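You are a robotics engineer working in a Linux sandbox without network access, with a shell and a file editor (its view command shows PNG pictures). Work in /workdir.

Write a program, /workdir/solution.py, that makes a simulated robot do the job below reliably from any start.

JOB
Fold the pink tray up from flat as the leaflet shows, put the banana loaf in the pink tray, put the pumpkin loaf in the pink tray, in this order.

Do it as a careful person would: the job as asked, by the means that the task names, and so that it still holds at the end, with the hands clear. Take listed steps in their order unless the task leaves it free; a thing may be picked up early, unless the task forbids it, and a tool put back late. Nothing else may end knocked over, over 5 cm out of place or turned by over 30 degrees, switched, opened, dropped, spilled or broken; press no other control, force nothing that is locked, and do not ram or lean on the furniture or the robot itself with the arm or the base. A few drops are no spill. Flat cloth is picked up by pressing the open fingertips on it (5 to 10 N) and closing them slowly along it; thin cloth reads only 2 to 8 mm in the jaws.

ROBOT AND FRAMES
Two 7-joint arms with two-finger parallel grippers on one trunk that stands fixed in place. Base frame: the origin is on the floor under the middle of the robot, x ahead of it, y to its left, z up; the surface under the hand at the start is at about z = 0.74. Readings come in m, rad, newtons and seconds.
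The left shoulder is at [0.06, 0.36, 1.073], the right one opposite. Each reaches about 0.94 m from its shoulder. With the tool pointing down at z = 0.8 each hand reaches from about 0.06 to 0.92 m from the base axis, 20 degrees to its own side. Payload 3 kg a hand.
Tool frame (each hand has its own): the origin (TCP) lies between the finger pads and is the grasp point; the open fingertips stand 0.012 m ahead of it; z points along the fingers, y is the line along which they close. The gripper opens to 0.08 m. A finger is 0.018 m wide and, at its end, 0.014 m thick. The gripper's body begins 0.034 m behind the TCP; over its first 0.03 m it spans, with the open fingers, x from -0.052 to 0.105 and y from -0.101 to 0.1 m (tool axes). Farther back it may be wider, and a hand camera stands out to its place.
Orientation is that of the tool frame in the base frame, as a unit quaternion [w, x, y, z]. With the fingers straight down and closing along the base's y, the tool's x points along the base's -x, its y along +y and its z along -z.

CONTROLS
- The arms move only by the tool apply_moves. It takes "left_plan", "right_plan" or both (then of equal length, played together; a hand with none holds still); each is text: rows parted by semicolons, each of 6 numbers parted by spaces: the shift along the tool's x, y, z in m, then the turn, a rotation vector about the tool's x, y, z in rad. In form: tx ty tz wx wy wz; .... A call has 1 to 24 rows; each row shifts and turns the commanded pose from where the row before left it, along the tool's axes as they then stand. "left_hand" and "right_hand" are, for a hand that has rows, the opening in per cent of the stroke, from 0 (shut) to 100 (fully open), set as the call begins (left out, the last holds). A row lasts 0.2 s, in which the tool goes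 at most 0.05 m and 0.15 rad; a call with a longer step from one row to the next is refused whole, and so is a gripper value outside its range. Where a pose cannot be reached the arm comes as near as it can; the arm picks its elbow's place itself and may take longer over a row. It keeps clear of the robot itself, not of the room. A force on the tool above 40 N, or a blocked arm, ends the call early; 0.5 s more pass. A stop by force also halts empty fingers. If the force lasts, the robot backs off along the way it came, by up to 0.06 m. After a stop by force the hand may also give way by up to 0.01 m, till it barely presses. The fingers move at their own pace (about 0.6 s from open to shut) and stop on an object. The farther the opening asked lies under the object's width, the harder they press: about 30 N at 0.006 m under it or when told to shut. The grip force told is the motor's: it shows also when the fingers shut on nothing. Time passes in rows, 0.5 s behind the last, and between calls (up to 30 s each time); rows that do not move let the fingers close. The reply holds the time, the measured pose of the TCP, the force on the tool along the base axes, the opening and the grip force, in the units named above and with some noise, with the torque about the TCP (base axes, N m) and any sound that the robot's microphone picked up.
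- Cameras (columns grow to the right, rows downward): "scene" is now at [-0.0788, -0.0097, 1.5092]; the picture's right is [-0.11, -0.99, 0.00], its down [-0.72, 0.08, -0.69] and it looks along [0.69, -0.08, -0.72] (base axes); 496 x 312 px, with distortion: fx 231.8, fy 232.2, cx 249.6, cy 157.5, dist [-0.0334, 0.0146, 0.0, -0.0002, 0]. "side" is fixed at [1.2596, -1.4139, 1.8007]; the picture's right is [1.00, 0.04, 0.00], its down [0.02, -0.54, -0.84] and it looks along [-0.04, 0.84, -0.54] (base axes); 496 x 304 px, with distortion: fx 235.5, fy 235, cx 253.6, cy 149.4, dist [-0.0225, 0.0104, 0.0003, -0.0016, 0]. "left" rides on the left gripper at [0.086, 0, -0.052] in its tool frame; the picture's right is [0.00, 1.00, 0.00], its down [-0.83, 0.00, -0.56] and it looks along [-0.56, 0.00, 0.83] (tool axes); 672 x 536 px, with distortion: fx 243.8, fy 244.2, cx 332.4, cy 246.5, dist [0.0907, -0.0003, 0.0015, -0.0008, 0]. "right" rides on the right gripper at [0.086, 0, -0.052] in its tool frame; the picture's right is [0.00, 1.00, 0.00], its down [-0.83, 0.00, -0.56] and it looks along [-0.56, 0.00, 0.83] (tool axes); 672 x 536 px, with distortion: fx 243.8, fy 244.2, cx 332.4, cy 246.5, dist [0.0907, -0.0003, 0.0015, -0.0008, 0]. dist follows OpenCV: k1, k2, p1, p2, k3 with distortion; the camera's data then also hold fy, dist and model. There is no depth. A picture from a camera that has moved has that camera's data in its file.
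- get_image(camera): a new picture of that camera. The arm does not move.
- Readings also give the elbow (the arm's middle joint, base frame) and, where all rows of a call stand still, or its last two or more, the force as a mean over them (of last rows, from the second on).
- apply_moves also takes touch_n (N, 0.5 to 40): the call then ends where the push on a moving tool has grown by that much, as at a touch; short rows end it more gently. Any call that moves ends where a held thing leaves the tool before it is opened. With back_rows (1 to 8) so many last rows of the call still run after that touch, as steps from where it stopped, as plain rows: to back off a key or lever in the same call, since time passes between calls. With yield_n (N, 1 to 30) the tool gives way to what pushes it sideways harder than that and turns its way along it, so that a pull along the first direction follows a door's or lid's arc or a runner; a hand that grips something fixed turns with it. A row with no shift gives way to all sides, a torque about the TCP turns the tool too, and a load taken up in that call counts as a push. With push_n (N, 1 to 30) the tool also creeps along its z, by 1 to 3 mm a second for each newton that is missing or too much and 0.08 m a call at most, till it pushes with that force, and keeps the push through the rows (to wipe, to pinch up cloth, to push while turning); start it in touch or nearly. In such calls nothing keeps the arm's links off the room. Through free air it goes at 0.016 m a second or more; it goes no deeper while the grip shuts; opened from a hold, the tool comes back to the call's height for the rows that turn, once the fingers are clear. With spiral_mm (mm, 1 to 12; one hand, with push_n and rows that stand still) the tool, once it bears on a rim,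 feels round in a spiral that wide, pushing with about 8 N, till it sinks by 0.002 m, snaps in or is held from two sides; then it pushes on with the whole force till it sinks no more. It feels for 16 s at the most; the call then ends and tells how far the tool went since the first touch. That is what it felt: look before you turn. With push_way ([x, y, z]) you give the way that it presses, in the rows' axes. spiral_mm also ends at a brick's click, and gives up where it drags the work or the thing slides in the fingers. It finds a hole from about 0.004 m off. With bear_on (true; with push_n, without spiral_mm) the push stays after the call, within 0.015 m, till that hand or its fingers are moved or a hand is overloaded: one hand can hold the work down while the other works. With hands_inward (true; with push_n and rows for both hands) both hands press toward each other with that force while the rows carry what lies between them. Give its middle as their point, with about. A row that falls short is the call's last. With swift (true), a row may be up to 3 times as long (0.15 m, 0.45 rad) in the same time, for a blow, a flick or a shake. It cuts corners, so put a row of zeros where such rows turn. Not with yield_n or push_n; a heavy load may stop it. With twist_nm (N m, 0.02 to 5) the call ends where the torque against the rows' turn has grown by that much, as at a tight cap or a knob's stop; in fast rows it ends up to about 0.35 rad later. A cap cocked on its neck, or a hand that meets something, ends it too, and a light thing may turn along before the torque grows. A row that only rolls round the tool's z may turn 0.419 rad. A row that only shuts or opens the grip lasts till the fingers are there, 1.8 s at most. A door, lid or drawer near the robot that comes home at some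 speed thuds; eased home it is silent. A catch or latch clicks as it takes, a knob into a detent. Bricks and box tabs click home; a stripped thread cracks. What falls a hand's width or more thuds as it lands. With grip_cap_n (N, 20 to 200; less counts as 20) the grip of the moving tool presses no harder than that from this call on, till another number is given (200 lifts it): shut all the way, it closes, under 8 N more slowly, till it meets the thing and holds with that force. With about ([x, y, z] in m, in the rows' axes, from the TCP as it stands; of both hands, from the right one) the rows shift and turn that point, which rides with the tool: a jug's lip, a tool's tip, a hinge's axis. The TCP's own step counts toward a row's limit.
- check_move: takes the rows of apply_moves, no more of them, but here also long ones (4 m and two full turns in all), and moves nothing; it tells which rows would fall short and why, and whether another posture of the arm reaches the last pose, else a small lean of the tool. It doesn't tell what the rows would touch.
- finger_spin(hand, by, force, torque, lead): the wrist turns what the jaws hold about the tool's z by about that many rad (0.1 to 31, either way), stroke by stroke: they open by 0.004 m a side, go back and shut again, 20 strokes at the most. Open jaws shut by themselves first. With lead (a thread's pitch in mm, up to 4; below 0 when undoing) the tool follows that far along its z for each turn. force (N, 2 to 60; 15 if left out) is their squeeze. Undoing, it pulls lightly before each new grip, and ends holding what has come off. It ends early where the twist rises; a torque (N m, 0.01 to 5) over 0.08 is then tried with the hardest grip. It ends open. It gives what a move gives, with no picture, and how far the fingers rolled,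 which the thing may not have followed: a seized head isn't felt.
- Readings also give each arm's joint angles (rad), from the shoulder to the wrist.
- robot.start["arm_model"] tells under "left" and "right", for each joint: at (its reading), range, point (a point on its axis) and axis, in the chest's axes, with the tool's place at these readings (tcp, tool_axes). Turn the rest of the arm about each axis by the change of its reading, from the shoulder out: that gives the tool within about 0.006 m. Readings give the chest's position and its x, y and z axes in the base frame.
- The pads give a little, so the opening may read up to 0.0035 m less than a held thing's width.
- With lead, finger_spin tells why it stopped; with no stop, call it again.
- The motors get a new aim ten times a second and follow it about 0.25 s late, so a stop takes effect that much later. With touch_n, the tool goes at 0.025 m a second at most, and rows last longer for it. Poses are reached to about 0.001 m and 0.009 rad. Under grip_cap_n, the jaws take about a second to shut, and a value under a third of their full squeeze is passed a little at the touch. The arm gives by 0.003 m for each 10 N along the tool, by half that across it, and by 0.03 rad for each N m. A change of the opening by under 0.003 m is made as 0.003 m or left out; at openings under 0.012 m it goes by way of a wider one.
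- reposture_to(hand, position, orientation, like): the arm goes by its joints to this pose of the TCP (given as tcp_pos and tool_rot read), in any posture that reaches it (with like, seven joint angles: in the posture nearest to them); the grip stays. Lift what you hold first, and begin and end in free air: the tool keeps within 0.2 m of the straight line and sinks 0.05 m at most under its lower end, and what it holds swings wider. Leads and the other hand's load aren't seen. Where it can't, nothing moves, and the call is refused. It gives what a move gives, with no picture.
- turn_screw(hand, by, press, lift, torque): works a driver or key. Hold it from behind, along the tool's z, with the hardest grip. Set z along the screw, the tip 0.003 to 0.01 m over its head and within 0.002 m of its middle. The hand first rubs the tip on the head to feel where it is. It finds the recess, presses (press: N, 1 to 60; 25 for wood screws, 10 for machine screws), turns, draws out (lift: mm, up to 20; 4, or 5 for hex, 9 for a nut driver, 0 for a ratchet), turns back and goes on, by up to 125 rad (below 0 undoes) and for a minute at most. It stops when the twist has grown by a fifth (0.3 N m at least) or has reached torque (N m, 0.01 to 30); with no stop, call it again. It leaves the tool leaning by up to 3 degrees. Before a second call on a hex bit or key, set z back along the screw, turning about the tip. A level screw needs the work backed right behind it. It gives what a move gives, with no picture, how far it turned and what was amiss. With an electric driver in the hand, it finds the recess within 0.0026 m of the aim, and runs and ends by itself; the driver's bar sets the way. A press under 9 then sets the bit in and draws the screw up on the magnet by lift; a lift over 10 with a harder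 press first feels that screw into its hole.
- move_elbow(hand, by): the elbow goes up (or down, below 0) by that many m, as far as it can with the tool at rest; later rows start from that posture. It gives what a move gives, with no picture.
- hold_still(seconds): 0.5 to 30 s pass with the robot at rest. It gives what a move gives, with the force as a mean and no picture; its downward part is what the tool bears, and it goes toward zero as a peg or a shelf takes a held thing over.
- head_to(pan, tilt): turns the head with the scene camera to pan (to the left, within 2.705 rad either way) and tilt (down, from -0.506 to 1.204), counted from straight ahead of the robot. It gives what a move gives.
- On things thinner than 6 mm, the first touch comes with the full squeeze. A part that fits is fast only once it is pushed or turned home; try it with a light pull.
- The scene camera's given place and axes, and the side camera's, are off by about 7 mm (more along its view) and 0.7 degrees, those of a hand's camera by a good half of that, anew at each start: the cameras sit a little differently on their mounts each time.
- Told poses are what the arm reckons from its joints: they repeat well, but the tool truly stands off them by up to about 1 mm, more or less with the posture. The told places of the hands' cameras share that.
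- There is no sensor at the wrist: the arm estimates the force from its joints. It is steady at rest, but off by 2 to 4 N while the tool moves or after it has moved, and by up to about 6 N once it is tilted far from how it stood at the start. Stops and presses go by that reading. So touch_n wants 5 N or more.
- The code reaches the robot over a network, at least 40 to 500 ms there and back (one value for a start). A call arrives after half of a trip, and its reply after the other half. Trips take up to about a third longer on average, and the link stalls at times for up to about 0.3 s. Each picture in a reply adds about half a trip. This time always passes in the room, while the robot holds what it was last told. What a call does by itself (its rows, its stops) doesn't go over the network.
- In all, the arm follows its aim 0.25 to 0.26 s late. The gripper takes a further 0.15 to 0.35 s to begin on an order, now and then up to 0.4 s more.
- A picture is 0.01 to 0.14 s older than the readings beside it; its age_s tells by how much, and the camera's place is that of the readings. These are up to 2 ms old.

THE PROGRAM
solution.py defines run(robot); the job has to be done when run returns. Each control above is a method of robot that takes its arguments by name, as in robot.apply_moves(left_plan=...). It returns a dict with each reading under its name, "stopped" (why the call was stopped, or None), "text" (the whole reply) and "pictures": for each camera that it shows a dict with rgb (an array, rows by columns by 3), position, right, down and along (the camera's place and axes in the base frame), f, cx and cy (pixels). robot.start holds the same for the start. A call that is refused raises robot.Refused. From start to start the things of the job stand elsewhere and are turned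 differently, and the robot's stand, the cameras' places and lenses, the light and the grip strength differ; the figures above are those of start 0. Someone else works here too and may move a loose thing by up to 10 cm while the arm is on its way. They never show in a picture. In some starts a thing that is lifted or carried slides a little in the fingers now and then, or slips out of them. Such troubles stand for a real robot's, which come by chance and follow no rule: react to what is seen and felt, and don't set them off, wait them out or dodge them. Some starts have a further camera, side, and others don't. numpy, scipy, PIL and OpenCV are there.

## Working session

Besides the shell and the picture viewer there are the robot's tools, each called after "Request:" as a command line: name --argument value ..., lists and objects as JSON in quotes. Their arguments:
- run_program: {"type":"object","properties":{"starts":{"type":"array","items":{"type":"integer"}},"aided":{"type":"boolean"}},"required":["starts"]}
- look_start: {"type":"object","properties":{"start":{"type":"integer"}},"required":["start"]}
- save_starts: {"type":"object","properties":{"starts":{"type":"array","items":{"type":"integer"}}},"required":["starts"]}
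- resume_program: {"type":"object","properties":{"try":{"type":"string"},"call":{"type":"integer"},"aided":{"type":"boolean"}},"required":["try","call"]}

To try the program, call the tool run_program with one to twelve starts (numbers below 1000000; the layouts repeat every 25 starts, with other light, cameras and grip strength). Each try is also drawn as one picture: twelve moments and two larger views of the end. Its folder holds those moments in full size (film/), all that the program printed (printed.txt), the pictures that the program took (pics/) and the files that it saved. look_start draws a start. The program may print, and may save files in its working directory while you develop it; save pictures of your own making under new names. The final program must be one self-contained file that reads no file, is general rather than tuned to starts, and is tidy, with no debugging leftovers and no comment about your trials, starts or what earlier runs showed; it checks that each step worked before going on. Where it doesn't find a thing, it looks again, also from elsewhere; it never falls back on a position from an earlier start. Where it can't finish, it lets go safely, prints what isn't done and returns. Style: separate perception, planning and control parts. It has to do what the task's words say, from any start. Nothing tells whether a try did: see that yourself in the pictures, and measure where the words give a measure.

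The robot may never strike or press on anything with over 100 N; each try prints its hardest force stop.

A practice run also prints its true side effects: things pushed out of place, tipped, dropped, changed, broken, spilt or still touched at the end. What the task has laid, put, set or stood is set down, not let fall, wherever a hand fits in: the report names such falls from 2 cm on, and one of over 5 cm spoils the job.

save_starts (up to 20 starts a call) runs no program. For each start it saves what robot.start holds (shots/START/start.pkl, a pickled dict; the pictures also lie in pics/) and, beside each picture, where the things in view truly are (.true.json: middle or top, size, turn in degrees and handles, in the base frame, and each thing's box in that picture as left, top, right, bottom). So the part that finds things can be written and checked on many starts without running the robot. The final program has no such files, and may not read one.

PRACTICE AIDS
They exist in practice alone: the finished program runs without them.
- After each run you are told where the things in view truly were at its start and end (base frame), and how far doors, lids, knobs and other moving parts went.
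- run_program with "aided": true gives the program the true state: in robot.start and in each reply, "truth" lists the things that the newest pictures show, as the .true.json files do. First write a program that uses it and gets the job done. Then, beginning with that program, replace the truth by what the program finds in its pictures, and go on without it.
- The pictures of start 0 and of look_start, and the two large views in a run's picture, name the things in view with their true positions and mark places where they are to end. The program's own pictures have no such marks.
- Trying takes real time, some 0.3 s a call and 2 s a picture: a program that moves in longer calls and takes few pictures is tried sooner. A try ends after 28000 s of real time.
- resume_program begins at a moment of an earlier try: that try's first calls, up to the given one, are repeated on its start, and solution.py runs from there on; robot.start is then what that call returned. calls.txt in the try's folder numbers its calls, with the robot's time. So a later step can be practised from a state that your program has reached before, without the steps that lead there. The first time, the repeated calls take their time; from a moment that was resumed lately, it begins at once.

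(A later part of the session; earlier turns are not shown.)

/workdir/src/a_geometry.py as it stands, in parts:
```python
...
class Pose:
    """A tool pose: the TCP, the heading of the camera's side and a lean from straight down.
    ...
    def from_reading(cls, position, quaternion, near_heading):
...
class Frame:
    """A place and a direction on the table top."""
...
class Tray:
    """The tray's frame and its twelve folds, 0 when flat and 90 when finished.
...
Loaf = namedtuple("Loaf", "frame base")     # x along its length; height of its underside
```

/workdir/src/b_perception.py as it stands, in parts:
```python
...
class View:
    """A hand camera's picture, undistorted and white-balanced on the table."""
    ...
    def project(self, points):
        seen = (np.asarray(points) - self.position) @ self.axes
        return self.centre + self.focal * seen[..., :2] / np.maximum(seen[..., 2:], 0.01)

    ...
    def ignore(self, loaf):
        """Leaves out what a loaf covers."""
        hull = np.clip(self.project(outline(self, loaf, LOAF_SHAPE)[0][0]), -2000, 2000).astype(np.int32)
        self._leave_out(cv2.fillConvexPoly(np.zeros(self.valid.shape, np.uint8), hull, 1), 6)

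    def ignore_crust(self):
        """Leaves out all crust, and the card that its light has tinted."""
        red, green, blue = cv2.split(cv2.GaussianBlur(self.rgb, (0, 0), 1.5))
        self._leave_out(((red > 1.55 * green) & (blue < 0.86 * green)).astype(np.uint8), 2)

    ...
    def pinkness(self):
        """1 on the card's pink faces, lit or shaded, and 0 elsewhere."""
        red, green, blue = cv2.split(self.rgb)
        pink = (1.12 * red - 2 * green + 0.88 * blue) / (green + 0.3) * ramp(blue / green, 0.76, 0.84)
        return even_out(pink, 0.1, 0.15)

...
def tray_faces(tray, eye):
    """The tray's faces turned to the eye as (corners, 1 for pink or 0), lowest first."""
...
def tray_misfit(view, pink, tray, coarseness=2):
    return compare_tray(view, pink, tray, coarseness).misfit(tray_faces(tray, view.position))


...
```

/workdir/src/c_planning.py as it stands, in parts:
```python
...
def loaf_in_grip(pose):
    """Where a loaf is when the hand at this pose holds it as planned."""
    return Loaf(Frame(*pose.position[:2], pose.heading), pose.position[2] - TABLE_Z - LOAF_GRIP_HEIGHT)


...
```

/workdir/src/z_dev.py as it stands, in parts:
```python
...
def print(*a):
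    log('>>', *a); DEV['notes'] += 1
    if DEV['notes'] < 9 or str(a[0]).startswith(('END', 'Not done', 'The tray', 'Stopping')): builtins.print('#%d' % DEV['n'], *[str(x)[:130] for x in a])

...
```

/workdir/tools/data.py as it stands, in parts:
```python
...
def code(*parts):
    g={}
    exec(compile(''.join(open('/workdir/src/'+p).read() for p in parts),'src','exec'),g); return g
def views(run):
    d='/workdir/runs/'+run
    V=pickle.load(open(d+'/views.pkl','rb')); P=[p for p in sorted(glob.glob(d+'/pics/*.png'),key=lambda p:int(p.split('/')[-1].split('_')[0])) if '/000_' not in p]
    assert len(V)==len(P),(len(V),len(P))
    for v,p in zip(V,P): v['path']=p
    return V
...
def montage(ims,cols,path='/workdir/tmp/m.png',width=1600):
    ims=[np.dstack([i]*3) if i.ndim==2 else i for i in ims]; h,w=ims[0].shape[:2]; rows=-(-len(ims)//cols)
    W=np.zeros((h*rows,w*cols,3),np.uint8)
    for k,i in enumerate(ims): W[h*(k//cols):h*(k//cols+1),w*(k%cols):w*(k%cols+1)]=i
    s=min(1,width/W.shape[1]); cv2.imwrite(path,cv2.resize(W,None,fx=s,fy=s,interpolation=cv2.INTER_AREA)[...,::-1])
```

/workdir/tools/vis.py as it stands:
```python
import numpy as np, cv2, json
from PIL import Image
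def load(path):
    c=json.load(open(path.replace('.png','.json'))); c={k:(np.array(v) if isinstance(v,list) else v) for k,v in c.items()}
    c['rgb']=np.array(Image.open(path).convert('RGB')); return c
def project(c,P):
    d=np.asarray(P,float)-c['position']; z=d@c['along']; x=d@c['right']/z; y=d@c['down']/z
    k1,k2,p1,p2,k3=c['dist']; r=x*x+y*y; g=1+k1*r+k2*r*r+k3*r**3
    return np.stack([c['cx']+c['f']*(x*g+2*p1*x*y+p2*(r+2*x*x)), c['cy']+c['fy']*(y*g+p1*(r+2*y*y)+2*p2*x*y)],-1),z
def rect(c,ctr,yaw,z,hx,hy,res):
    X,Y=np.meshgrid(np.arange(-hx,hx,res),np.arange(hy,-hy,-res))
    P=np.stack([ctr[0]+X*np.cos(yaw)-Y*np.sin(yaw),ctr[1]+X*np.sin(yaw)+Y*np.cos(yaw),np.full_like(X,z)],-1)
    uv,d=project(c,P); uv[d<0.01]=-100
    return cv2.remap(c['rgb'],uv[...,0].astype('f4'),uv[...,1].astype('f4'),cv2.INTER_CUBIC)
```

```bash
cd /workdir; cat src/b_perception.py
```

```text
# ======================================================================================
# Perception
# ======================================================================================

FINGER_ROW = 305            # the fingers and the hand fill a hand camera's picture below this row
WOOD = np.array([1.22, 1.0, 0.72], np.float32)      # the table's colour after white balance
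MOUNT_SPREAD = np.array([0.003, 0.003, 0.005, 0.4, 0.4, 0.4])   # how far a camera may sit off its told place
TRAY_MISFIT = 0.35          # the most that a drawn model may disagree with the picture
LOAF_MISFIT = 0.9


class View:
    """A hand camera's picture, undistorted and white-balanced on the table."""

    def __init__(self, picture, mount):
        self.focal = np.array([picture["f"], picture["fy"]])
        self.centre = np.array([picture["cx"], picture["cy"]])
        self.told_position = np.asarray(picture["position"], float)
        self.told_axes = np.array([picture["right"], picture["down"], picture["along"]], float).T
        self.remount(mount)

        matrix = np.array([[self.focal[0], 0, self.centre[0]], [0, self.focal[1], self.centre[1]], [0, 0, 1]])
        size = (picture["rgb"].shape[1], FINGER_ROW)
        maps = cv2.initUndistortRectifyMap(matrix, np.asarray(picture["dist"], float), None, matrix, size, cv2.CV_32F)
        rgb = cv2.GaussianBlur(picture["rgb"].astype(np.float32), (0, 0), 0.7) + 4
        rgb = cv2.remap(rgb, *maps, cv2.INTER_LINEAR, borderMode=cv2.BORDER_REPLICATE)
        self.valid = (maps[0] >= 0) & (maps[0] <= size[0] - 1) & (maps[1] >= 0)
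        red, blue = np.log(rgb[..., 0] / rgb[..., 1]), np.log(rgb[..., 2] / rgb[..., 1])
        wood = (red > 0) & (red < 0.38) & (blue > -0.55) & (blue < -0.15) & (rgb[..., 1] > 60)
        self.rgb = rgb * WOOD / (np.median(rgb[wood], axis=0) if wood.sum() > 500 else WOOD * 130)

    def remount(self, mount):
        """Corrects the camera's told place by a shift and a turn along its own axes."""
        self.position = self.told_position + self.told_axes @ mount[:3]
        self.axes = self.told_axes @ rotation(mount[3:])

    def project(self, points):
        seen = (np.asarray(points) - self.position) @ self.axes
        return self.centre + self.focal * seen[..., :2] / np.maximum(seen[..., 2:], 0.01)

    def cast(self, pixels, height):
        """Where the rays through the pixels meet the level at that height over the table."""
        flat = (np.asarray(pixels, float) - self.centre) / self.focal
        rays = np.concatenate([flat, np.ones_like(flat[..., :1])], axis=-1) @ self.axes.T
        return self.position + rays * (TABLE_Z + height - self.position[2]) / np.minimum(rays[..., 2:], -0.05)

    def ignore(self, loaf):
        """Leaves out what a loaf covers."""
        hull = np.clip(self.project(outline(self, loaf, LOAF_SHAPE)[0][0]), -2000, 2000).astype(np.int32)
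        self._leave_out(cv2.fillConvexPoly(np.zeros(self.valid.shape, np.uint8), hull, 1), 6)

    def ignore_crust(self):
        """Leaves out all crust, and the card that its light has tinted."""
        red, green, blue = cv2.split(cv2.GaussianBlur(self.rgb, (0, 0), 1.5))
        self._leave_out(((red > 1.55 * green) & (blue < 0.86 * green)).astype(np.uint8), 2)

    def _leave_out(self, mask, margin):
        self.valid &= cv2.dilate(mask, np.ones((2 * margin + 1,) * 2)) == 0

    def pinkness(self):
        """1 on the card's pink faces, lit or shaded, and 0 elsewhere."""
        red, green, blue = cv2.split(self.rgb)
        pink = (1.12 * red - 2 * green + 0.88 * blue) / (green + 0.3) * ramp(blue / green, 0.76, 0.84)
        return even_out(pink, 0.1, 0.15)

    def brownness(self):
        """1 on crust, which is redder than the table and less blue than the card, and 0 elsewhere."""
        red, green, blue = cv2.split(self.rgb)
        bluish = (blue + 0.005) / green + 0.16 * ramp(red / green, 1.45, 1.9)
        return even_out((red - WOOD[0] * green) / (green + 0.15) * ramp(bluish, 0.92, 0.8), 0.1, 0.22)

    def sample(self, image, points):
        """An image of this view at a grid of points; 0 where they are not seen."""
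        pixels = self.project(points).astype(np.float32)
        return cv2.remap(image.astype(np.float32), pixels[..., 0], pixels[..., 1], cv2.INTER_LINEAR)


def even_out(strength, faint, clear):
    """Scales a colour's strength by its peak nearby, so that edges lie at one half in any light."""
    peak = cv2.dilate(cv2.GaussianBlur(strength, (0, 0), 0.8), np.ones((7, 7)))
    return ramp(strength / np.maximum(peak, faint), 0.2, 0.8) * ramp(peak, faint, clear)


def ramp(values, low, high):
    return np.clip((values - low) / (high - low), 0, 1)


class Comparison:
    """A map of a view, round some points, against which models are drawn at a coarseness in pixels."""

    def __init__(self, view, observed, points, coarseness):
        self.view, self.coarseness = view, coarseness
        pixels, size = view.project(points), np.array(observed.shape[::-1])
        self.corner = np.clip(pixels.min(axis=0) - 8 * coarseness - 12, 0, size - 32).astype(int)
        far = np.clip(pixels.max(axis=0) + 8 * coarseness + 12, self.corner + 32, size).astype(int)
        self.size = (far - self.corner) // coarseness
        far = self.corner + self.size * coarseness
        window = np.s_[self.corner[1]:far[1], self.corner[0]:far[0]]
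        self.observed = self._reduce(observed[window])
        self.weight = self._reduce(view.valid[window]) ** 4

    def _reduce(self, image):
        small = cv2.resize(image.astype(np.float32), tuple(self.size.tolist()), interpolation=cv2.INTER_AREA)
        return cv2.GaussianBlur(small, (0, 0), 0.9)

    def draw(self, faces):
        """Paints (corners, shade) faces in their order, at three times the resolution."""
        canvas = np.zeros(3 * self.size[::-1], np.uint8)
        pixels = self.view.project(np.concatenate([corners for corners, _ in faces]))
        pixels = np.clip(((pixels - self.corner + 0.5) * 3 / self.coarseness - 0.5) * 16, -2e5, 2e5)
        pixels, first = np.rint(pixels).astype(np.int32), 0
        for corners, shade in faces:
            cv2.fillConvexPoly(canvas, pixels[first:first + len(corners)], 255 * shade, shift=4)
            first += len(corners)
        return self._reduce(canvas) / 255

    def residual(self, faces):
        return ((self.draw(faces) - self.observed) * self.weight).ravel()

    def misfit(self, faces):
        """The share of the model's outline that disagrees with the map, in units of the coarseness."""
        drawn = self.draw(faces)
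        near = cv2.dilate(drawn, np.ones((5, 5))) * self.weight
        rim = (near * (1 - cv2.erode(drawn, np.ones((5, 5))))).sum() / 4
        return ((drawn - self.observed) ** 2 * near).sum() / rim if rim > 20 else np.inf


def descend(residual, values, steps, rounds):
    """Damped Gauss-Newton; steps are the changes that move the drawing by about a pixel."""
    values, free = np.array(values, float), np.flatnonzero(steps)
    trials = np.diag(steps)[free]
    for _ in range(rounds):
        slopes = np.array([residual(values + trial) - residual(values - trial) for trial in trials]) / 2
        change = -np.linalg.solve(slopes @ slopes.T + 0.05 * np.eye(len(free)), slopes @ residual(values))
        values += np.clip(change, -3, 3) @ trials
        if np.abs(change).max() < 0.1:
            break
    return values


# Outlines of the panels as (out from the crease, along the crease); True marks a cut edge to the next corner.
FLOOR_PANEL = [(-0.079, -0.083, False), (0.079, -0.083, False), (0.079, 0.083, False), (-0.079, 0.083, False)]
WALL_PANEL = [(0, -0.08, False), (0.053, -0.08, True), (0.053, 0.08, False), (0, 0.08, False)]
EAR_PANEL = [(0, 0.0023, True), (0.073, 0.0023, True), (0.076, 0.005, True), (0.076, 0.035, True),
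             (0.0505, 0.048, True), (0, 0.0515, False)]
FLAP_PANELS = [[(0, -near, True), (length, -far, last), (length, far, True), (0, near, False)]
               for length, near, far, last in ((0.053, 0.081, 0.081, False), (0.0075, 0.078, 0.078, False),
                                               (0.0515, 0.077, 0.073, True))]


def tray_panels(tray):
    """Each panel as (outline, origin, first axis, second axis, normal) in the base frame."""
    frame = tray.frame
    yield FLOOR_PANEL, frame.to_base(UP * CARD / 2), frame.axes[:, 0], frame.axes[:, 1], UP
    for side, folds in enumerate(tray.folds):
        cos, sin = cos_sin(frame.yaw + 90 * side)
        out, along = np.array([cos, sin, 0]), np.array([-sin, cos, 0])
        if side in END_SIDES:
            hinge = frame.origin + WALL_HINGE * out + UP * CARD / 2
            cos, sin = cos_sin(folds[0])
            rise, normal = cos * out + sin * UP, cos * UP - sin * out
            yield WALL_PANEL, hinge, rise, along, normal
            for sign, (cos, sin) in zip((-1, 1), map(cos_sin, folds[1:])):
                yield (EAR_PANEL, hinge + sign * WALL_HINGE * along, sign * cos * along + sin * normal, rise,
                       cos * normal - sign * sin * along)
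        else:
            hinge = frame.origin + FLAP_HINGE * out + UP * CARD / 2
            for outline, (cos, sin) in zip(FLAP_PANELS, map(cos_sin, np.cumsum(folds))):
                rise = cos * out + sin * UP
                yield outline, hinge, rise, along, cos * UP - sin * out
                hinge = hinge + outline[1][0] * rise


def tray_faces(tray, eye):
    """The tray's faces turned to the eye as (corners, 1 for pink or 0), lowest first."""
    faces = []
    for outline, origin, first, second, normal in tray_panels(tray):
        flat = np.array(outline)[:, :2]
        middle = origin + flat @ [first, second]
        half = normal * np.copysign(CARD / 2, normal @ (eye - origin))
        faces.append((middle + half, 1))
        eye_x, eye_y = first @ (eye - origin), second @ (eye - origin)
        for index, (x, y, cut) in enumerate(outline):
            after = (index + 1) % len(outline)
            if (outline[after][1] - y) * (eye_x - x) > (outline[after][0] - x) * (eye_y - y):
                faces.append((middle[[index, after, after, index]] + [half, half, -half, -half], int(not cut)))
    return sorted(faces, key=lambda face: face[0][:, 2].sum() / len(face[0]))


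def as_values(tray):
    return np.concatenate([tray.frame.xy, [tray.frame.yaw], tray.folds.ravel()])


def as_tray(values):
    return Tray(Frame(*values[:3]), np.reshape(values[3:15], (4, 3)))


def compare_tray(view, pink, tray, coarseness):
    corners = np.concatenate([corners for corners, _ in tray_faces(tray, view.position)])
    return Comparison(view, pink, corners, coarseness)


def refine_tray(view, pink, tray, loose, coarseness, rounds):
    """Fits the tray's place and the folds marked in loose."""
    comparison = compare_tray(view, pink, tray, coarseness)
    steps = np.concatenate([[0.001, 0.001, 0.4], loose.ravel() * 1.0]) * coarseness
    return as_tray(descend(lambda values: comparison.residual(tray_faces(as_tray(values), view.position)),
                           as_values(tray), steps, rounds))


def tray_misfit(view, pink, tray, coarseness=2):
    return compare_tray(view, pink, tray, coarseness).misfit(tray_faces(tray, view.position))


def scan_folds(view, pink, tray, side):
    """Tries the folds of one side through their range and keeps what fits best."""
    comparison = compare_tray(view, pink, Tray(tray.frame), 2)

    def best(rows):
        trials = [tray.with_side(side, row) for row in [tray.folds[side], *rows]]
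        return min(trials, key=lambda trial: np.square(comparison.residual(tray_faces(trial, view.position))).sum())

    if side in FLAP_SIDES:
        return best([(outer, curl, curl) for outer in range(0, 91, 10) for curl in (0, 25, 50, 70, 90)])
    for fold in range(3):
        tray = best([np.where(np.arange(3) == fold, angle, tray.folds[side]) for angle in range(0, 120, 5)])
    return tray


def settle_tray(view, pink, tray, sides):
    """Fits the tray's place and the folds of those sides, from coarse to fine."""
    loose = np.zeros((4, 3), bool)
    tray = refine_tray(view, pink, tray, loose, 4, 6)
    loose[sides] = True
    for _ in range(2):
        for side in sides:
            tray = scan_folds(view, pink, tray, side)
        tray = refine_tray(view, pink, tray, loose, 2, 4)
    return refine_tray(view, pink, tray, loose, 1, 5)


def search_tray(view, pink, expected):
    """The best place for a tray with the expected folds on the largest pink patch in the view."""
    folds = expected.folds
    span = 90 if np.abs(folds - np.roll(folds, 2, axis=0)).max() < 10 else 180
    count, labels, stats, _ = cv2.connectedComponentsWithStats(((pink > 0.5) & view.valid).astype(np.uint8))
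    if count < 2 or stats[1:, cv2.CC_STAT_AREA].max() < 1500:
        return None
    rows, columns = np.nonzero(labels == 1 + np.argmax(stats[1:, cv2.CC_STAT_AREA]))
    points = view.cast(np.c_[columns, rows], 0.02 * folds.any())
    middle = np.average(points, axis=0, weights=np.linalg.norm(points - view.position, axis=1) ** 3)
    rigid = np.zeros((4, 3), bool)
    trials = [refine_tray(view, pink, Tray(Frame(*middle[:2], expected.frame.yaw + turn), folds), rigid, 8, 12)
              for turn in range(10 - span, span, 20)]
    trials = [refine_tray(view, pink, trial, rigid, 3, 4)
              for trial in sorted(trials, key=lambda trial: tray_misfit(view, pink, trial, 8))[:6]]
    return min(trials, key=lambda trial: tray_misfit(view, pink, trial))


def find_blank(view):
    """The flat blank, as well as a camera finds it before its mount is known; else None."""
    pink = view.pinkness()
    tray = search_tray(view, pink, Tray(Frame(0, 0, 0)))
    return tray if tray is not None and tray_misfit(view, pink, tray, 4) < 2 * TRAY_MISFIT else None


def track_tray(view, expected, worked=()):
    """The tray near where it is expected, else anywhere in the view, else with other folds; or None.

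    worked lists the sides whose folds have changed since they were last seen.
    """
    pink = view.pinkness()

    def misfit(tray):
        return tray_misfit(view, pink, tray)

    best = settle_tray(view, pink, expected, list(worked))
    if misfit(best) > TRAY_MISFIT / 2:
        found = search_tray(view, pink, expected)
        if found is not None:
            found = settle_tray(view, pink, found, list(worked))
            best = found if misfit(found) < 0.8 * misfit(best) else best
    if misfit(best) > TRAY_MISFIT and np.isfinite(misfit(best)):
        best = settle_tray(view, pink, best, list(range(4)))
    return best if misfit(best) <= TRAY_MISFIT else None


def calibrate(views, tray):
    """Fits a camera's mount to its views of the flat blank. Returns mount, tray and worst misfit."""
    pinks, mount = [view.pinkness() for view in views], np.zeros(6)
    for coarseness in (4, 2, 1):
        comparisons = [compare_tray(view, pink, tray, coarseness) for view, pink in zip(views, pinks)]

        def residual(values):
            parts = [values[3:] / MOUNT_SPREAD * 1.5]
            for view, comparison in zip(views, comparisons):
                view.remount(values[3:])
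                parts.append(comparison.residual(tray_faces(Tray(Frame(*values[:3])), view.position)))
            return np.concatenate(parts)

        steps = np.array([0.001, 0.001, 0.4, 0.001, 0.001, 0.002, 0.2, 0.2, 0.3]) * coarseness
        values = descend(residual, [*tray.frame.xy, tray.frame.yaw, *mount], steps, 8)
        tray, mount = Tray(Frame(*values[:3])), values[3:]
    for view in views:
        view.remount(mount)
    return mount, tray, max(tray_misfit(view, pink, tray) for view, pink in zip(views, pinks))


def rounded_section(height, half_length, half_width, radius):
    corner = np.array([cos_sin(angle) for angle in (0, 45, 90)]) * radius + [half_length - radius, half_width - radius]
    return [(x * sign_x, y * sign_y, height) for x, y in corner for sign_x in (-1, 1) for sign_y in (-1, 1)]


LOAF_SHAPE = np.concatenate([rounded_section(0, 0.049, 0.021, 0), rounded_section(0.033, 0.0545, 0.026, 0),
                             rounded_section(0.0415, 0.0485, 0.0217, 0.015), rounded_section(0.046, 0.04, 0.012, 0.006)])
SQUEEZED_SHAPE = LOAF_SHAPE * [1, 0.955, 1]
BAND_SHAPE = np.concatenate([rounded_section(height, 0.025, 0.033, 0) for height in (0, 0.05)])
LYING, ANYWHERE, IN_THE_JAWS = (1, 1, 1, 0), (1, 1, 1, 1), (1, 0, 0, 1)     # what is free of x, y, yaw and height


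def outline(view, loaf, shape):
    corners = loaf.frame.to_base(shape + UP * loaf.base)
    hull = cv2.convexHull(view.project(corners).astype(np.float32), returnPoints=False)
    return [(corners[hull.ravel()], 1)]


def compare_loaf(view, brown, loaf, coarseness):
    """The paper band's colour varies, so only the crust on either side of it is compared."""
    comparison = Comparison(view, brown, outline(view, loaf, LOAF_SHAPE)[0][0], coarseness)
    comparison.weight *= 1 - comparison.draw(outline(view, loaf, BAND_SHAPE))
    return comparison


def refine_loaf(view, brown, loaf, freedom, shape=LOAF_SHAPE):
    """Fits a loaf along those of its (x, y, yaw, height) that are free. Returns it and its misfit."""
    def shifted(values):
        return Loaf(loaf.frame.moved(*values[:3]), loaf.base + values[3])

    pixel = np.linalg.norm(loaf.frame.to_base(UP * (loaf.base + 0.03)) - view.position) / view.focal[0]
    for size in (0.004, 0.002, 0.001):
        comparison = compare_loaf(view, brown, loaf, int(np.clip(size / pixel + 0.5, 1, 12)))
        loaf = shifted(descend(lambda values: comparison.residual(outline(view, shifted(values), shape)),
                               np.zeros(4), np.array([1, 1, 1000, 1]) * freedom * size, 6))
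    comparison = compare_loaf(view, brown, loaf, int(np.clip(0.002 / pixel + 0.5, 1, 12)))
    return loaf, comparison.misfit(outline(view, loaf, shape))


def support_height(view, frame):
    """The height of what a loaf lies on, by the colour round it: tray, board or table."""
    ring = np.array([[(0.07 * cos, 0.04 * sin, 0.004) for cos, sin in map(cos_sin, range(0, 360, 5))]])
    seen, pink, brown, pale = (view.sample(image, frame.to_base(ring)) for image in (
        view.valid, view.pinkness(), view.brownness(), view.rgb[..., 2] > 0.79 * view.rgb[..., 1]))
    bare = (seen * (1 - brown)).sum()
    if (pink * seen).sum() > 0.4 * bare:
        return CARD
    return BOARD_HEIGHT if (pale * seen).sum() > 0.12 * bare else 0.0


def track_loaf(view, expected, freedom, shape=LOAF_SHAPE):
    """The loaf if it is within a finger's width or so of where it is expected; else None."""
    loaf, misfit = refine_loaf(view, view.brownness(), expected, freedom, shape)
    near = loaf.frame.distance(expected.frame) < 0.025 and abs(loaf.base - expected.base) < 0.025
    return loaf if near and misfit < LOAF_MISFIT else None


def loaf_candidates(view, brown):
    """Frames at which a plan of the table shows two crust ends with a warm band between them."""
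    cell = 0.003
    x, y = np.meshgrid(np.arange(0.4, 1.05, cell), np.arange(-0.7, 0.5, cell))
    level = np.dstack([x, y, np.full_like(x, TABLE_Z + 0.04)])
    crust = view.sample(brown * view.valid, level)
    pale = view.sample(ramp(view.rgb[..., 2] / view.rgb[..., 1], 0.74, 0.84), level)
    offsets = np.dstack(np.meshgrid(*[np.arange(-27, 28) * cell] * 2))
    yaws, scores = range(0, 180, 10), []
    for yaw in yaws:
        along, across = np.abs(offsets @ rotation(UP * yaw)[:2, :2]).transpose(2, 0, 1)
        ends = (along > 0.025) & (along < 0.05) & (across < 0.022)
        band = (along < 0.017) & (across < 0.02)
        around = (along < 0.078) & (across < 0.048) & ((along > 0.064) | (across > 0.034))
        scores.append(cv2.filter2D(crust, -1, ends / ends.sum() - around / around.sum())
                      - cv2.filter2D(pale, -1, band / band.sum()))
    best, turned = np.max(scores, axis=0), np.argmax(scores, axis=0)
    for _ in range(5):
        peak = np.unravel_index(np.argmax(best), best.shape)
        if best[peak] < 0.3:
            return
        yield Frame(x[peak], y[peak], yaws[turned[peak]])
        best[np.hypot(x - x[peak], y - y[peak]) < 0.04] = 0


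def loaf_name(view, loaf):
    """The banana loaf has a yellow band and the pumpkin loaf an orange one; None if no band is seen."""
    x, y = np.meshgrid(np.linspace(-0.012, 0.012, 10), np.linspace(-0.022, 0.022, 16))
    patches = [loaf.frame.to_base(np.dstack([x + along, y, loaf.base + LOAF_HEIGHT - 20 * y ** 2]))
               for along in (0, -0.038, 0.038)]
    if min(view.sample(view.valid, patch).mean() for patch in patches) < 0.7:
        return None
    (red, green, blue), *ends = (np.median(view.sample(view.rgb, patch), axis=(0, 1)) for patch in patches)
    if red < 0.75 or blue > 0.78 * green or green < 1.35 * np.mean(ends, axis=0)[1]:
        return None
    return "pumpkin" if red > 1.22 * green else "banana"


def find_loaves(view):
    """The loaves that lie in the view, by name."""
    brown, found = view.brownness(), {}
    fits = [refine_loaf(view, brown, Loaf(frame, support_height(view, frame)), LYING)
            for frame in loaf_candidates(view, brown)]
    for loaf, misfit in sorted(fits, key=lambda fit: fit[1]):
        name = loaf_name(view, loaf) if misfit < LOAF_MISFIT else None
        if name is not None and all(loaf.frame.distance(other.frame) > 0.04 for other in found.values()):
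            found.setdefault(name, loaf)
    return found


def find_edge(views):
    """The table's front edge, where dark floor turns to wood, as a frame with x inward; or None."""
    inward, along = np.meshgrid(np.arange(0.36, 0.64, 0.001), np.arange(-0.15, 0.45, 0.004))
    grid = np.dstack([inward, along, np.zeros_like(along)])
    images = [np.where(view.valid, view.rgb[..., 1], 0) for view in views]
    best_rise, edge = 0.25, None
    for yaw in np.arange(-8, 8.1, 0.5):
        frame = Frame(0, 0, yaw)
        green = np.concatenate([view.sample(image, frame.to_base(grid)) for view, image in zip(views, images)])
        seen = cv2.erode((green > 0).astype(np.uint8), np.ones((3, 13)))[:, 3:-3]
        rise = np.minimum(np.log((green[:, 6:] + 0.1) / (green[:, :-6] + 0.1)), 0.8)
        rise = np.convolve((rise * seen).sum(axis=0) / (seen.sum(axis=0) + 20), np.array([1, 2, 3, 2, 1]) / 9, "same")
        if rise.max() > best_rise:
            best_rise, edge = rise.max(), frame.moved(inward[0, np.argmax(rise) + 3])
    return edge


class Eyes:
    """The two hand cameras and what is known of their mounts."""

    def __init__(self, robot):
        self.robot = robot
        self.mounts = {hand: np.zeros(6) for hand in SHOULDERS}

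    def view(self, hand):
        return View(self.robot.get_image(camera=hand)["pictures"][hand], self.mounts[hand])
```

```bash
cd /workdir; cat tools/data.py tools/kin.py; ls runs | tail -20; cat tmp/g3.py; nproc
```

```text
import pickle,glob,numpy as np,sys,cv2
sys.path.insert(0,'/workdir/tools')
from vis import load
def code(*parts):
    g={}
    exec(compile(''.join(open('/workdir/src/'+p).read() for p in parts),'src','exec'),g); return g
def views(run):
    d='/workdir/runs/'+run
    V=pickle.load(open(d+'/views.pkl','rb')); P=[p for p in sorted(glob.glob(d+'/pics/*.png'),key=lambda p:int(p.split('/')[-1].split('_')[0])) if '/000_' not in p]
    assert len(V)==len(P),(len(V),len(P))
    for v,p in zip(V,P): v['path']=p
    return V
RUNS=['039_start3','040_start5','040_start10','040_start8','040_start1']
def montage(ims,cols,path='/workdir/tmp/m.png',width=1600):
    ims=[np.dstack([i]*3) if i.ndim==2 else i for i in ims]; h,w=ims[0].shape[:2]; rows=-(-len(ims)//cols)
    W=np.zeros((h*rows,w*cols,3),np.uint8)
    for k,i in enumerate(ims): W[h*(k//cols):h*(k//cols+1),w*(k%cols):w*(k%cols+1)]=i
    s=min(1,width/W.shape[1]); cv2.imwrite(path,cv2.resize(W,None,fx=s,fy=s,interpolation=cv2.INTER_AREA)[...,::-1])
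import numpy as np, pickle
from scipy.spatial.transform import Rotation as Rot
from scipy.spatial import cKDTree
np.set_printoptions(precision=3, suppress=True, linewidth=160)
M=pickle.load(open('/workdir/shots/0/start.pkl','rb'))['arm_model']
CH=np.array([0,0,1.073])
def rv(v): return Rot.from_rotvec(v).as_matrix()
def rz(a): return rv([0,0,a])
DOWN=np.diag([-1.,1.,-1.])
def fk(h,q):
    m=M[h]; R=np.eye(3); t=CH.copy(); P=[];A=[]
    for i in range(7):
        p=R@np.array(m['point'][i])+t; a=R@np.array(m['axis'][i]); P.append(p);A.append(a)
        r=rv(a/np.linalg.norm(a)*(q[i]-m['at'][i])); R=r@R; t=r@(t-p)+p
    return R@np.array(m['tcp'])+t, R@np.array(m['tool_axes']).T, np.array(P), np.array(A)
def ik(h,q,p,R,it=60):
    q=np.array(q,float); lim=np.array(M[h]['range'])
    for k in range(it):
        a,B,P,A=fk(h,q); e=np.r_[p-a,0.3*Rot.from_matrix(R@B.T).as_rotvec()]
        if np.linalg.norm(e)<2e-4: break
        J=np.r_[np.cross(A,a-P).T,0.3*A.T]
        free=np.ones(7)
        for _ in range(2):
            Jf=J*free; d=Jf.T@np.linalg.solve(Jf@Jf.T+1e-4*np.eye(6),e)
            free=free*~(((q+d<lim[:,0])|(q+d>lim[:,1])))
        d*=min(1,0.2/(np.abs(d).max()+1e-9)); q=np.clip(q+d,lim[:,0],lim[:,1])
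    return q,np.linalg.norm(e)
def follow(h,q,poses,step=0.03):
    out=[]
    for p,R in poses:
        a,B,_,_=fk(h,q); d=Rot.from_matrix(B.T@R).as_rotvec(); n=max(1,int(max(np.linalg.norm(p-a)/step,np.linalg.norm(d)/0.15)))
        for i in range(1,n+1): q,e=ik(h,q,a+(p-a)*i/n,B@rv(d*i/n))
        out.append((q,e))
    return out
def boxpts(lo,hi,s=0.008):
    g=[np.linspace(a,b,max(2,int((b-a)/s)+1)) for a,b in zip(lo,hi)]
    G=np.stack(np.meshgrid(*g,indexing='ij'),-1).reshape(-1,3)
    return G[(np.isclose(G,lo)|np.isclose(G,hi)).any(1)]
HAND=np.r_[boxpts([-.022,-.092,-.045],[.022,.092,-.034]),boxpts([-.03,-.102,-.125],[.03,.102,-.045]),boxpts([-.052,-.013,-.08],[-.03,.013,-.04]),boxpts([.07,-.018,-.075],[.105,.018,-.037]),boxpts([.03,-.01,-.1],[.08,.01,-.06])]
def handpts(p,R,op=0.08):
    f=[boxpts([-.009,op/2,-.008],[.009,op/2+.014,.012],.005),boxpts([-.0105,op/2,-.034],[.0105,op/2+.026,-.016],.005)]
    f=np.concatenate(f); return np.r_[HAND,f,f*[1,-1,1]]@R.T+p
def spheres(h,q):
    a,B,P,A=fk(h,q); S=[]
    def cap(u,v,r):
        for s in np.linspace(0,1,max(2,int(np.linalg.norm(u-v)/0.02))): S.append(np.r_[u+(v-u)*s,r])
    cap(P[1],P[3],0.075); cap(P[3],P[4],0.065); cap(P[4]-0.03*A[5],P[4]+0.03*A[5],0.07)
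    cap(a-B[:,2]*0.15,a-B[:,2]*0.25,0.05)
    return np.array(S)
def clearance(ql,qr,ol=0.08,orr=0.08):
    a,B,_,_=fk('left',ql); c,D,_,_=fk('right',qr); L=handpts(a,B,ol); R=handpts(c,D,orr); SL=spheres('left',ql); SR=spheres('right',qr)
    tl,tr=cKDTree(L),cKDTree(R)
    hh=tl.query(R)[0].min(); ha=min((tl.query(SR[:,:3])[0]-SR[:,3]).min(),(tr.query(SL[:,:3])[0]-SL[:,3]).min())
    aa=(np.linalg.norm(SL[:,None,:3]-SR[None,:,:3],axis=2)-SL[:,None,3]-SR[None,:,3]).min()
    return np.array([hh,ha,aa])
def tool(camdeg,tilt=(0,0,0)): return rv(np.radians(tilt))@rz(np.radians(camdeg)-np.pi)@DOWN
FR=rz(-np.pi/2)
def at(c,pt,R,local=(0,0,0)): return np.array([c[0],c[1],0.74])+FR@(np.array(pt,float)-R@np.array(local,float)), FR@R
Q0={h:np.array(M[h]['at']) for h in M}
036_start0
037_start0
039_start3
040_start1
040_start10
040_start5
040_start8
041_start0
041_start11
041_start12
041_start2
041_start30
041_start33
041_start4
041_start6
041_start7
041_start9
042_start33
043_start33
044_start33
import sys; sys.path.insert(0,'/workdir/tools')
from data import *
g=code('a_geometry.py','b_perception.py','c_planning.py'); globals().update(g)
np.set_printoptions(precision=3,suppress=True,linewidth=200)
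M=pickle.load(open('/workdir/tmp/mounts.pkl','rb'))
ims=[]
for r in RUNS:
    for v in views(r)[6:]:
        if v['hand']!='right' or v['tcp'][2]>0.9 or v['opening']>0.055: continue
        w=View(load(v['path']),M[r,'right']); P=Pose.from_reading(v['tcp'],v['rot'],215)
        t,o=sorted((v['T'][n+' loaf'] for n in LOAVES),key=lambda t:np.linalg.norm(np.array(t['centre'])-v['tcp']))
        base=t['centre'][2]-0.763
        w.ignore(Loaf(Frame(*o['centre'][:2],o['yaw']),o['centre'][2]-0.763))
        E=loaf_in_grip(P)
        L,m=refine_loaf(w,w.brownness(),E,IN_THE_JAWS,SQUEEZED_SHAPE)
        e=np.r_[Frame(*t['centre'][:2],P.heading).from_base(L.frame.origin)[:2]*1e3,wrap(L.frame.yaw-t['yaw'],180),(L.base-base)*1e3]
        s=''
        if P.tip_height>0.08:
            w.ignore(L); w.ignore_crust(); tr=v['true']; X=Tray(Frame(*tr[:3]),tr[3]); X0=Tray(X.frame.moved(0.003,-0.003,1),np.full((4,3),90.))
            Y=track_tray(w,X0); s='None' if Y is None else '%s m%.2f'%(np.round(np.r_[(Y.frame.xy-X.frame.xy)*1e3,Y.frame.yaw-X.frame.yaw],1),tray_misfit(w,w.pinkness(),Y))
            im=np.clip(w.rgb*150*(0.5+0.5*w.valid[...,None]),0,255).astype(np.uint8).copy()
            for c,_ in tray_faces(Y or X0,w.position): cv2.polylines(im,[np.clip(w.project(c),-3000,3000).astype(np.int32)],True,(0,255,0),1)
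            ims.append(im)
        print(r,v['n'],t['name'][:3],'tip %.3f base %.3f tilt %.0f'%(P.tip_height,base,t['tilt']),'err',np.round(e,1),'m%.2f'%m, 'dz_exp %.1f'%((L.base-E.base)*1e3),s)
montage(ims,3,width=1500)
2
```

```bash
cd /workdir; cat > tmp/h1.py <<'E'
import sys; sys.path.insert(0,'/workdir/tools')
from data import *
g=code('a_geometry.py','b_perception.py','c_planning.py'); globals().update(g)
np.set_printoptions(precision=3,suppress=True,linewidth=200)
ims=[]
for r,ns in (('041_start0',(501,518,565,581)),('041_start7',(526,611)),('041_start11',(522,602))):
    for v in views(r):
        if v['n'] not in ns: continue
        w=View(load(v['path']),v['mount']); P=Pose.from_reading(v['tcp'],v['rot'],215)
        for k,l in v['loaves'].items():
            if k!=v['held']: w.ignore(Loaf(Frame(*l[:3]),l[3]))
        if v['held']: w.ignore(loaf_in_grip(P))
        w.ignore_crust()
        tr=v['true']; X=Tray(Frame(*tr[:3]),tr[3]); pink=w.pinkness()
        print(r,v['n'],v['held'],'%.2f'%tray_misfit(w,pink,X), tr[3].round().ravel())
        im=np.clip(w.rgb*150*(0.5+0.5*w.valid[...,None]),0,255).astype(np.uint8).copy()
        pk=np.dstack([pink*255*(0.4+0.6*w.valid)]*3).astype(np.uint8).copy()
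        for c,_ in tray_faces(X,w.position): cv2.polylines(pk,[np.clip(w.project(c),-3000,3000).astype(np.int32)],True,(0,255,0),1)
        ims+= [im[:,100:570],pk[:,100:570]]
montage(ims,4,width=1800)
E
python3 tmp/h1.py
```

```text
041_start0 501 banana 0.50 [89. 90. 90. 90. 90. 90. 89. 90. 90. 90. 90. 89.]
041_start0 518 None 0.38 [89. 90. 90. 90. 90. 90. 89. 90. 90. 90. 90. 89.]
041_start0 565 pumpkin 1.04 [89. 90. 90. 90. 90. 90. 89. 90. 90. 90. 90. 89.]
041_start0 581 None 0.65 [89. 90. 90. 90. 90. 90. 89. 90. 90. 90. 90. 89.]
041_start7 526 banana 0.54 [89. 90. 90. 90. 89. 91. 89. 90. 90. 90. 89. 90.]
041_start7 611 None 0.38 [89. 90. 90. 90. 89. 91. 89. 90. 90. 90. 89. 90.]
041_start11 522 banana 0.24 [89. 90. 90. 90. 91. 89. 89. 90. 90. 90. 89. 90.]
041_start11 602 None 0.48 [89. 90. 90. 90. 91. 89. 89. 90. 90. 90. 89. 90.]
```

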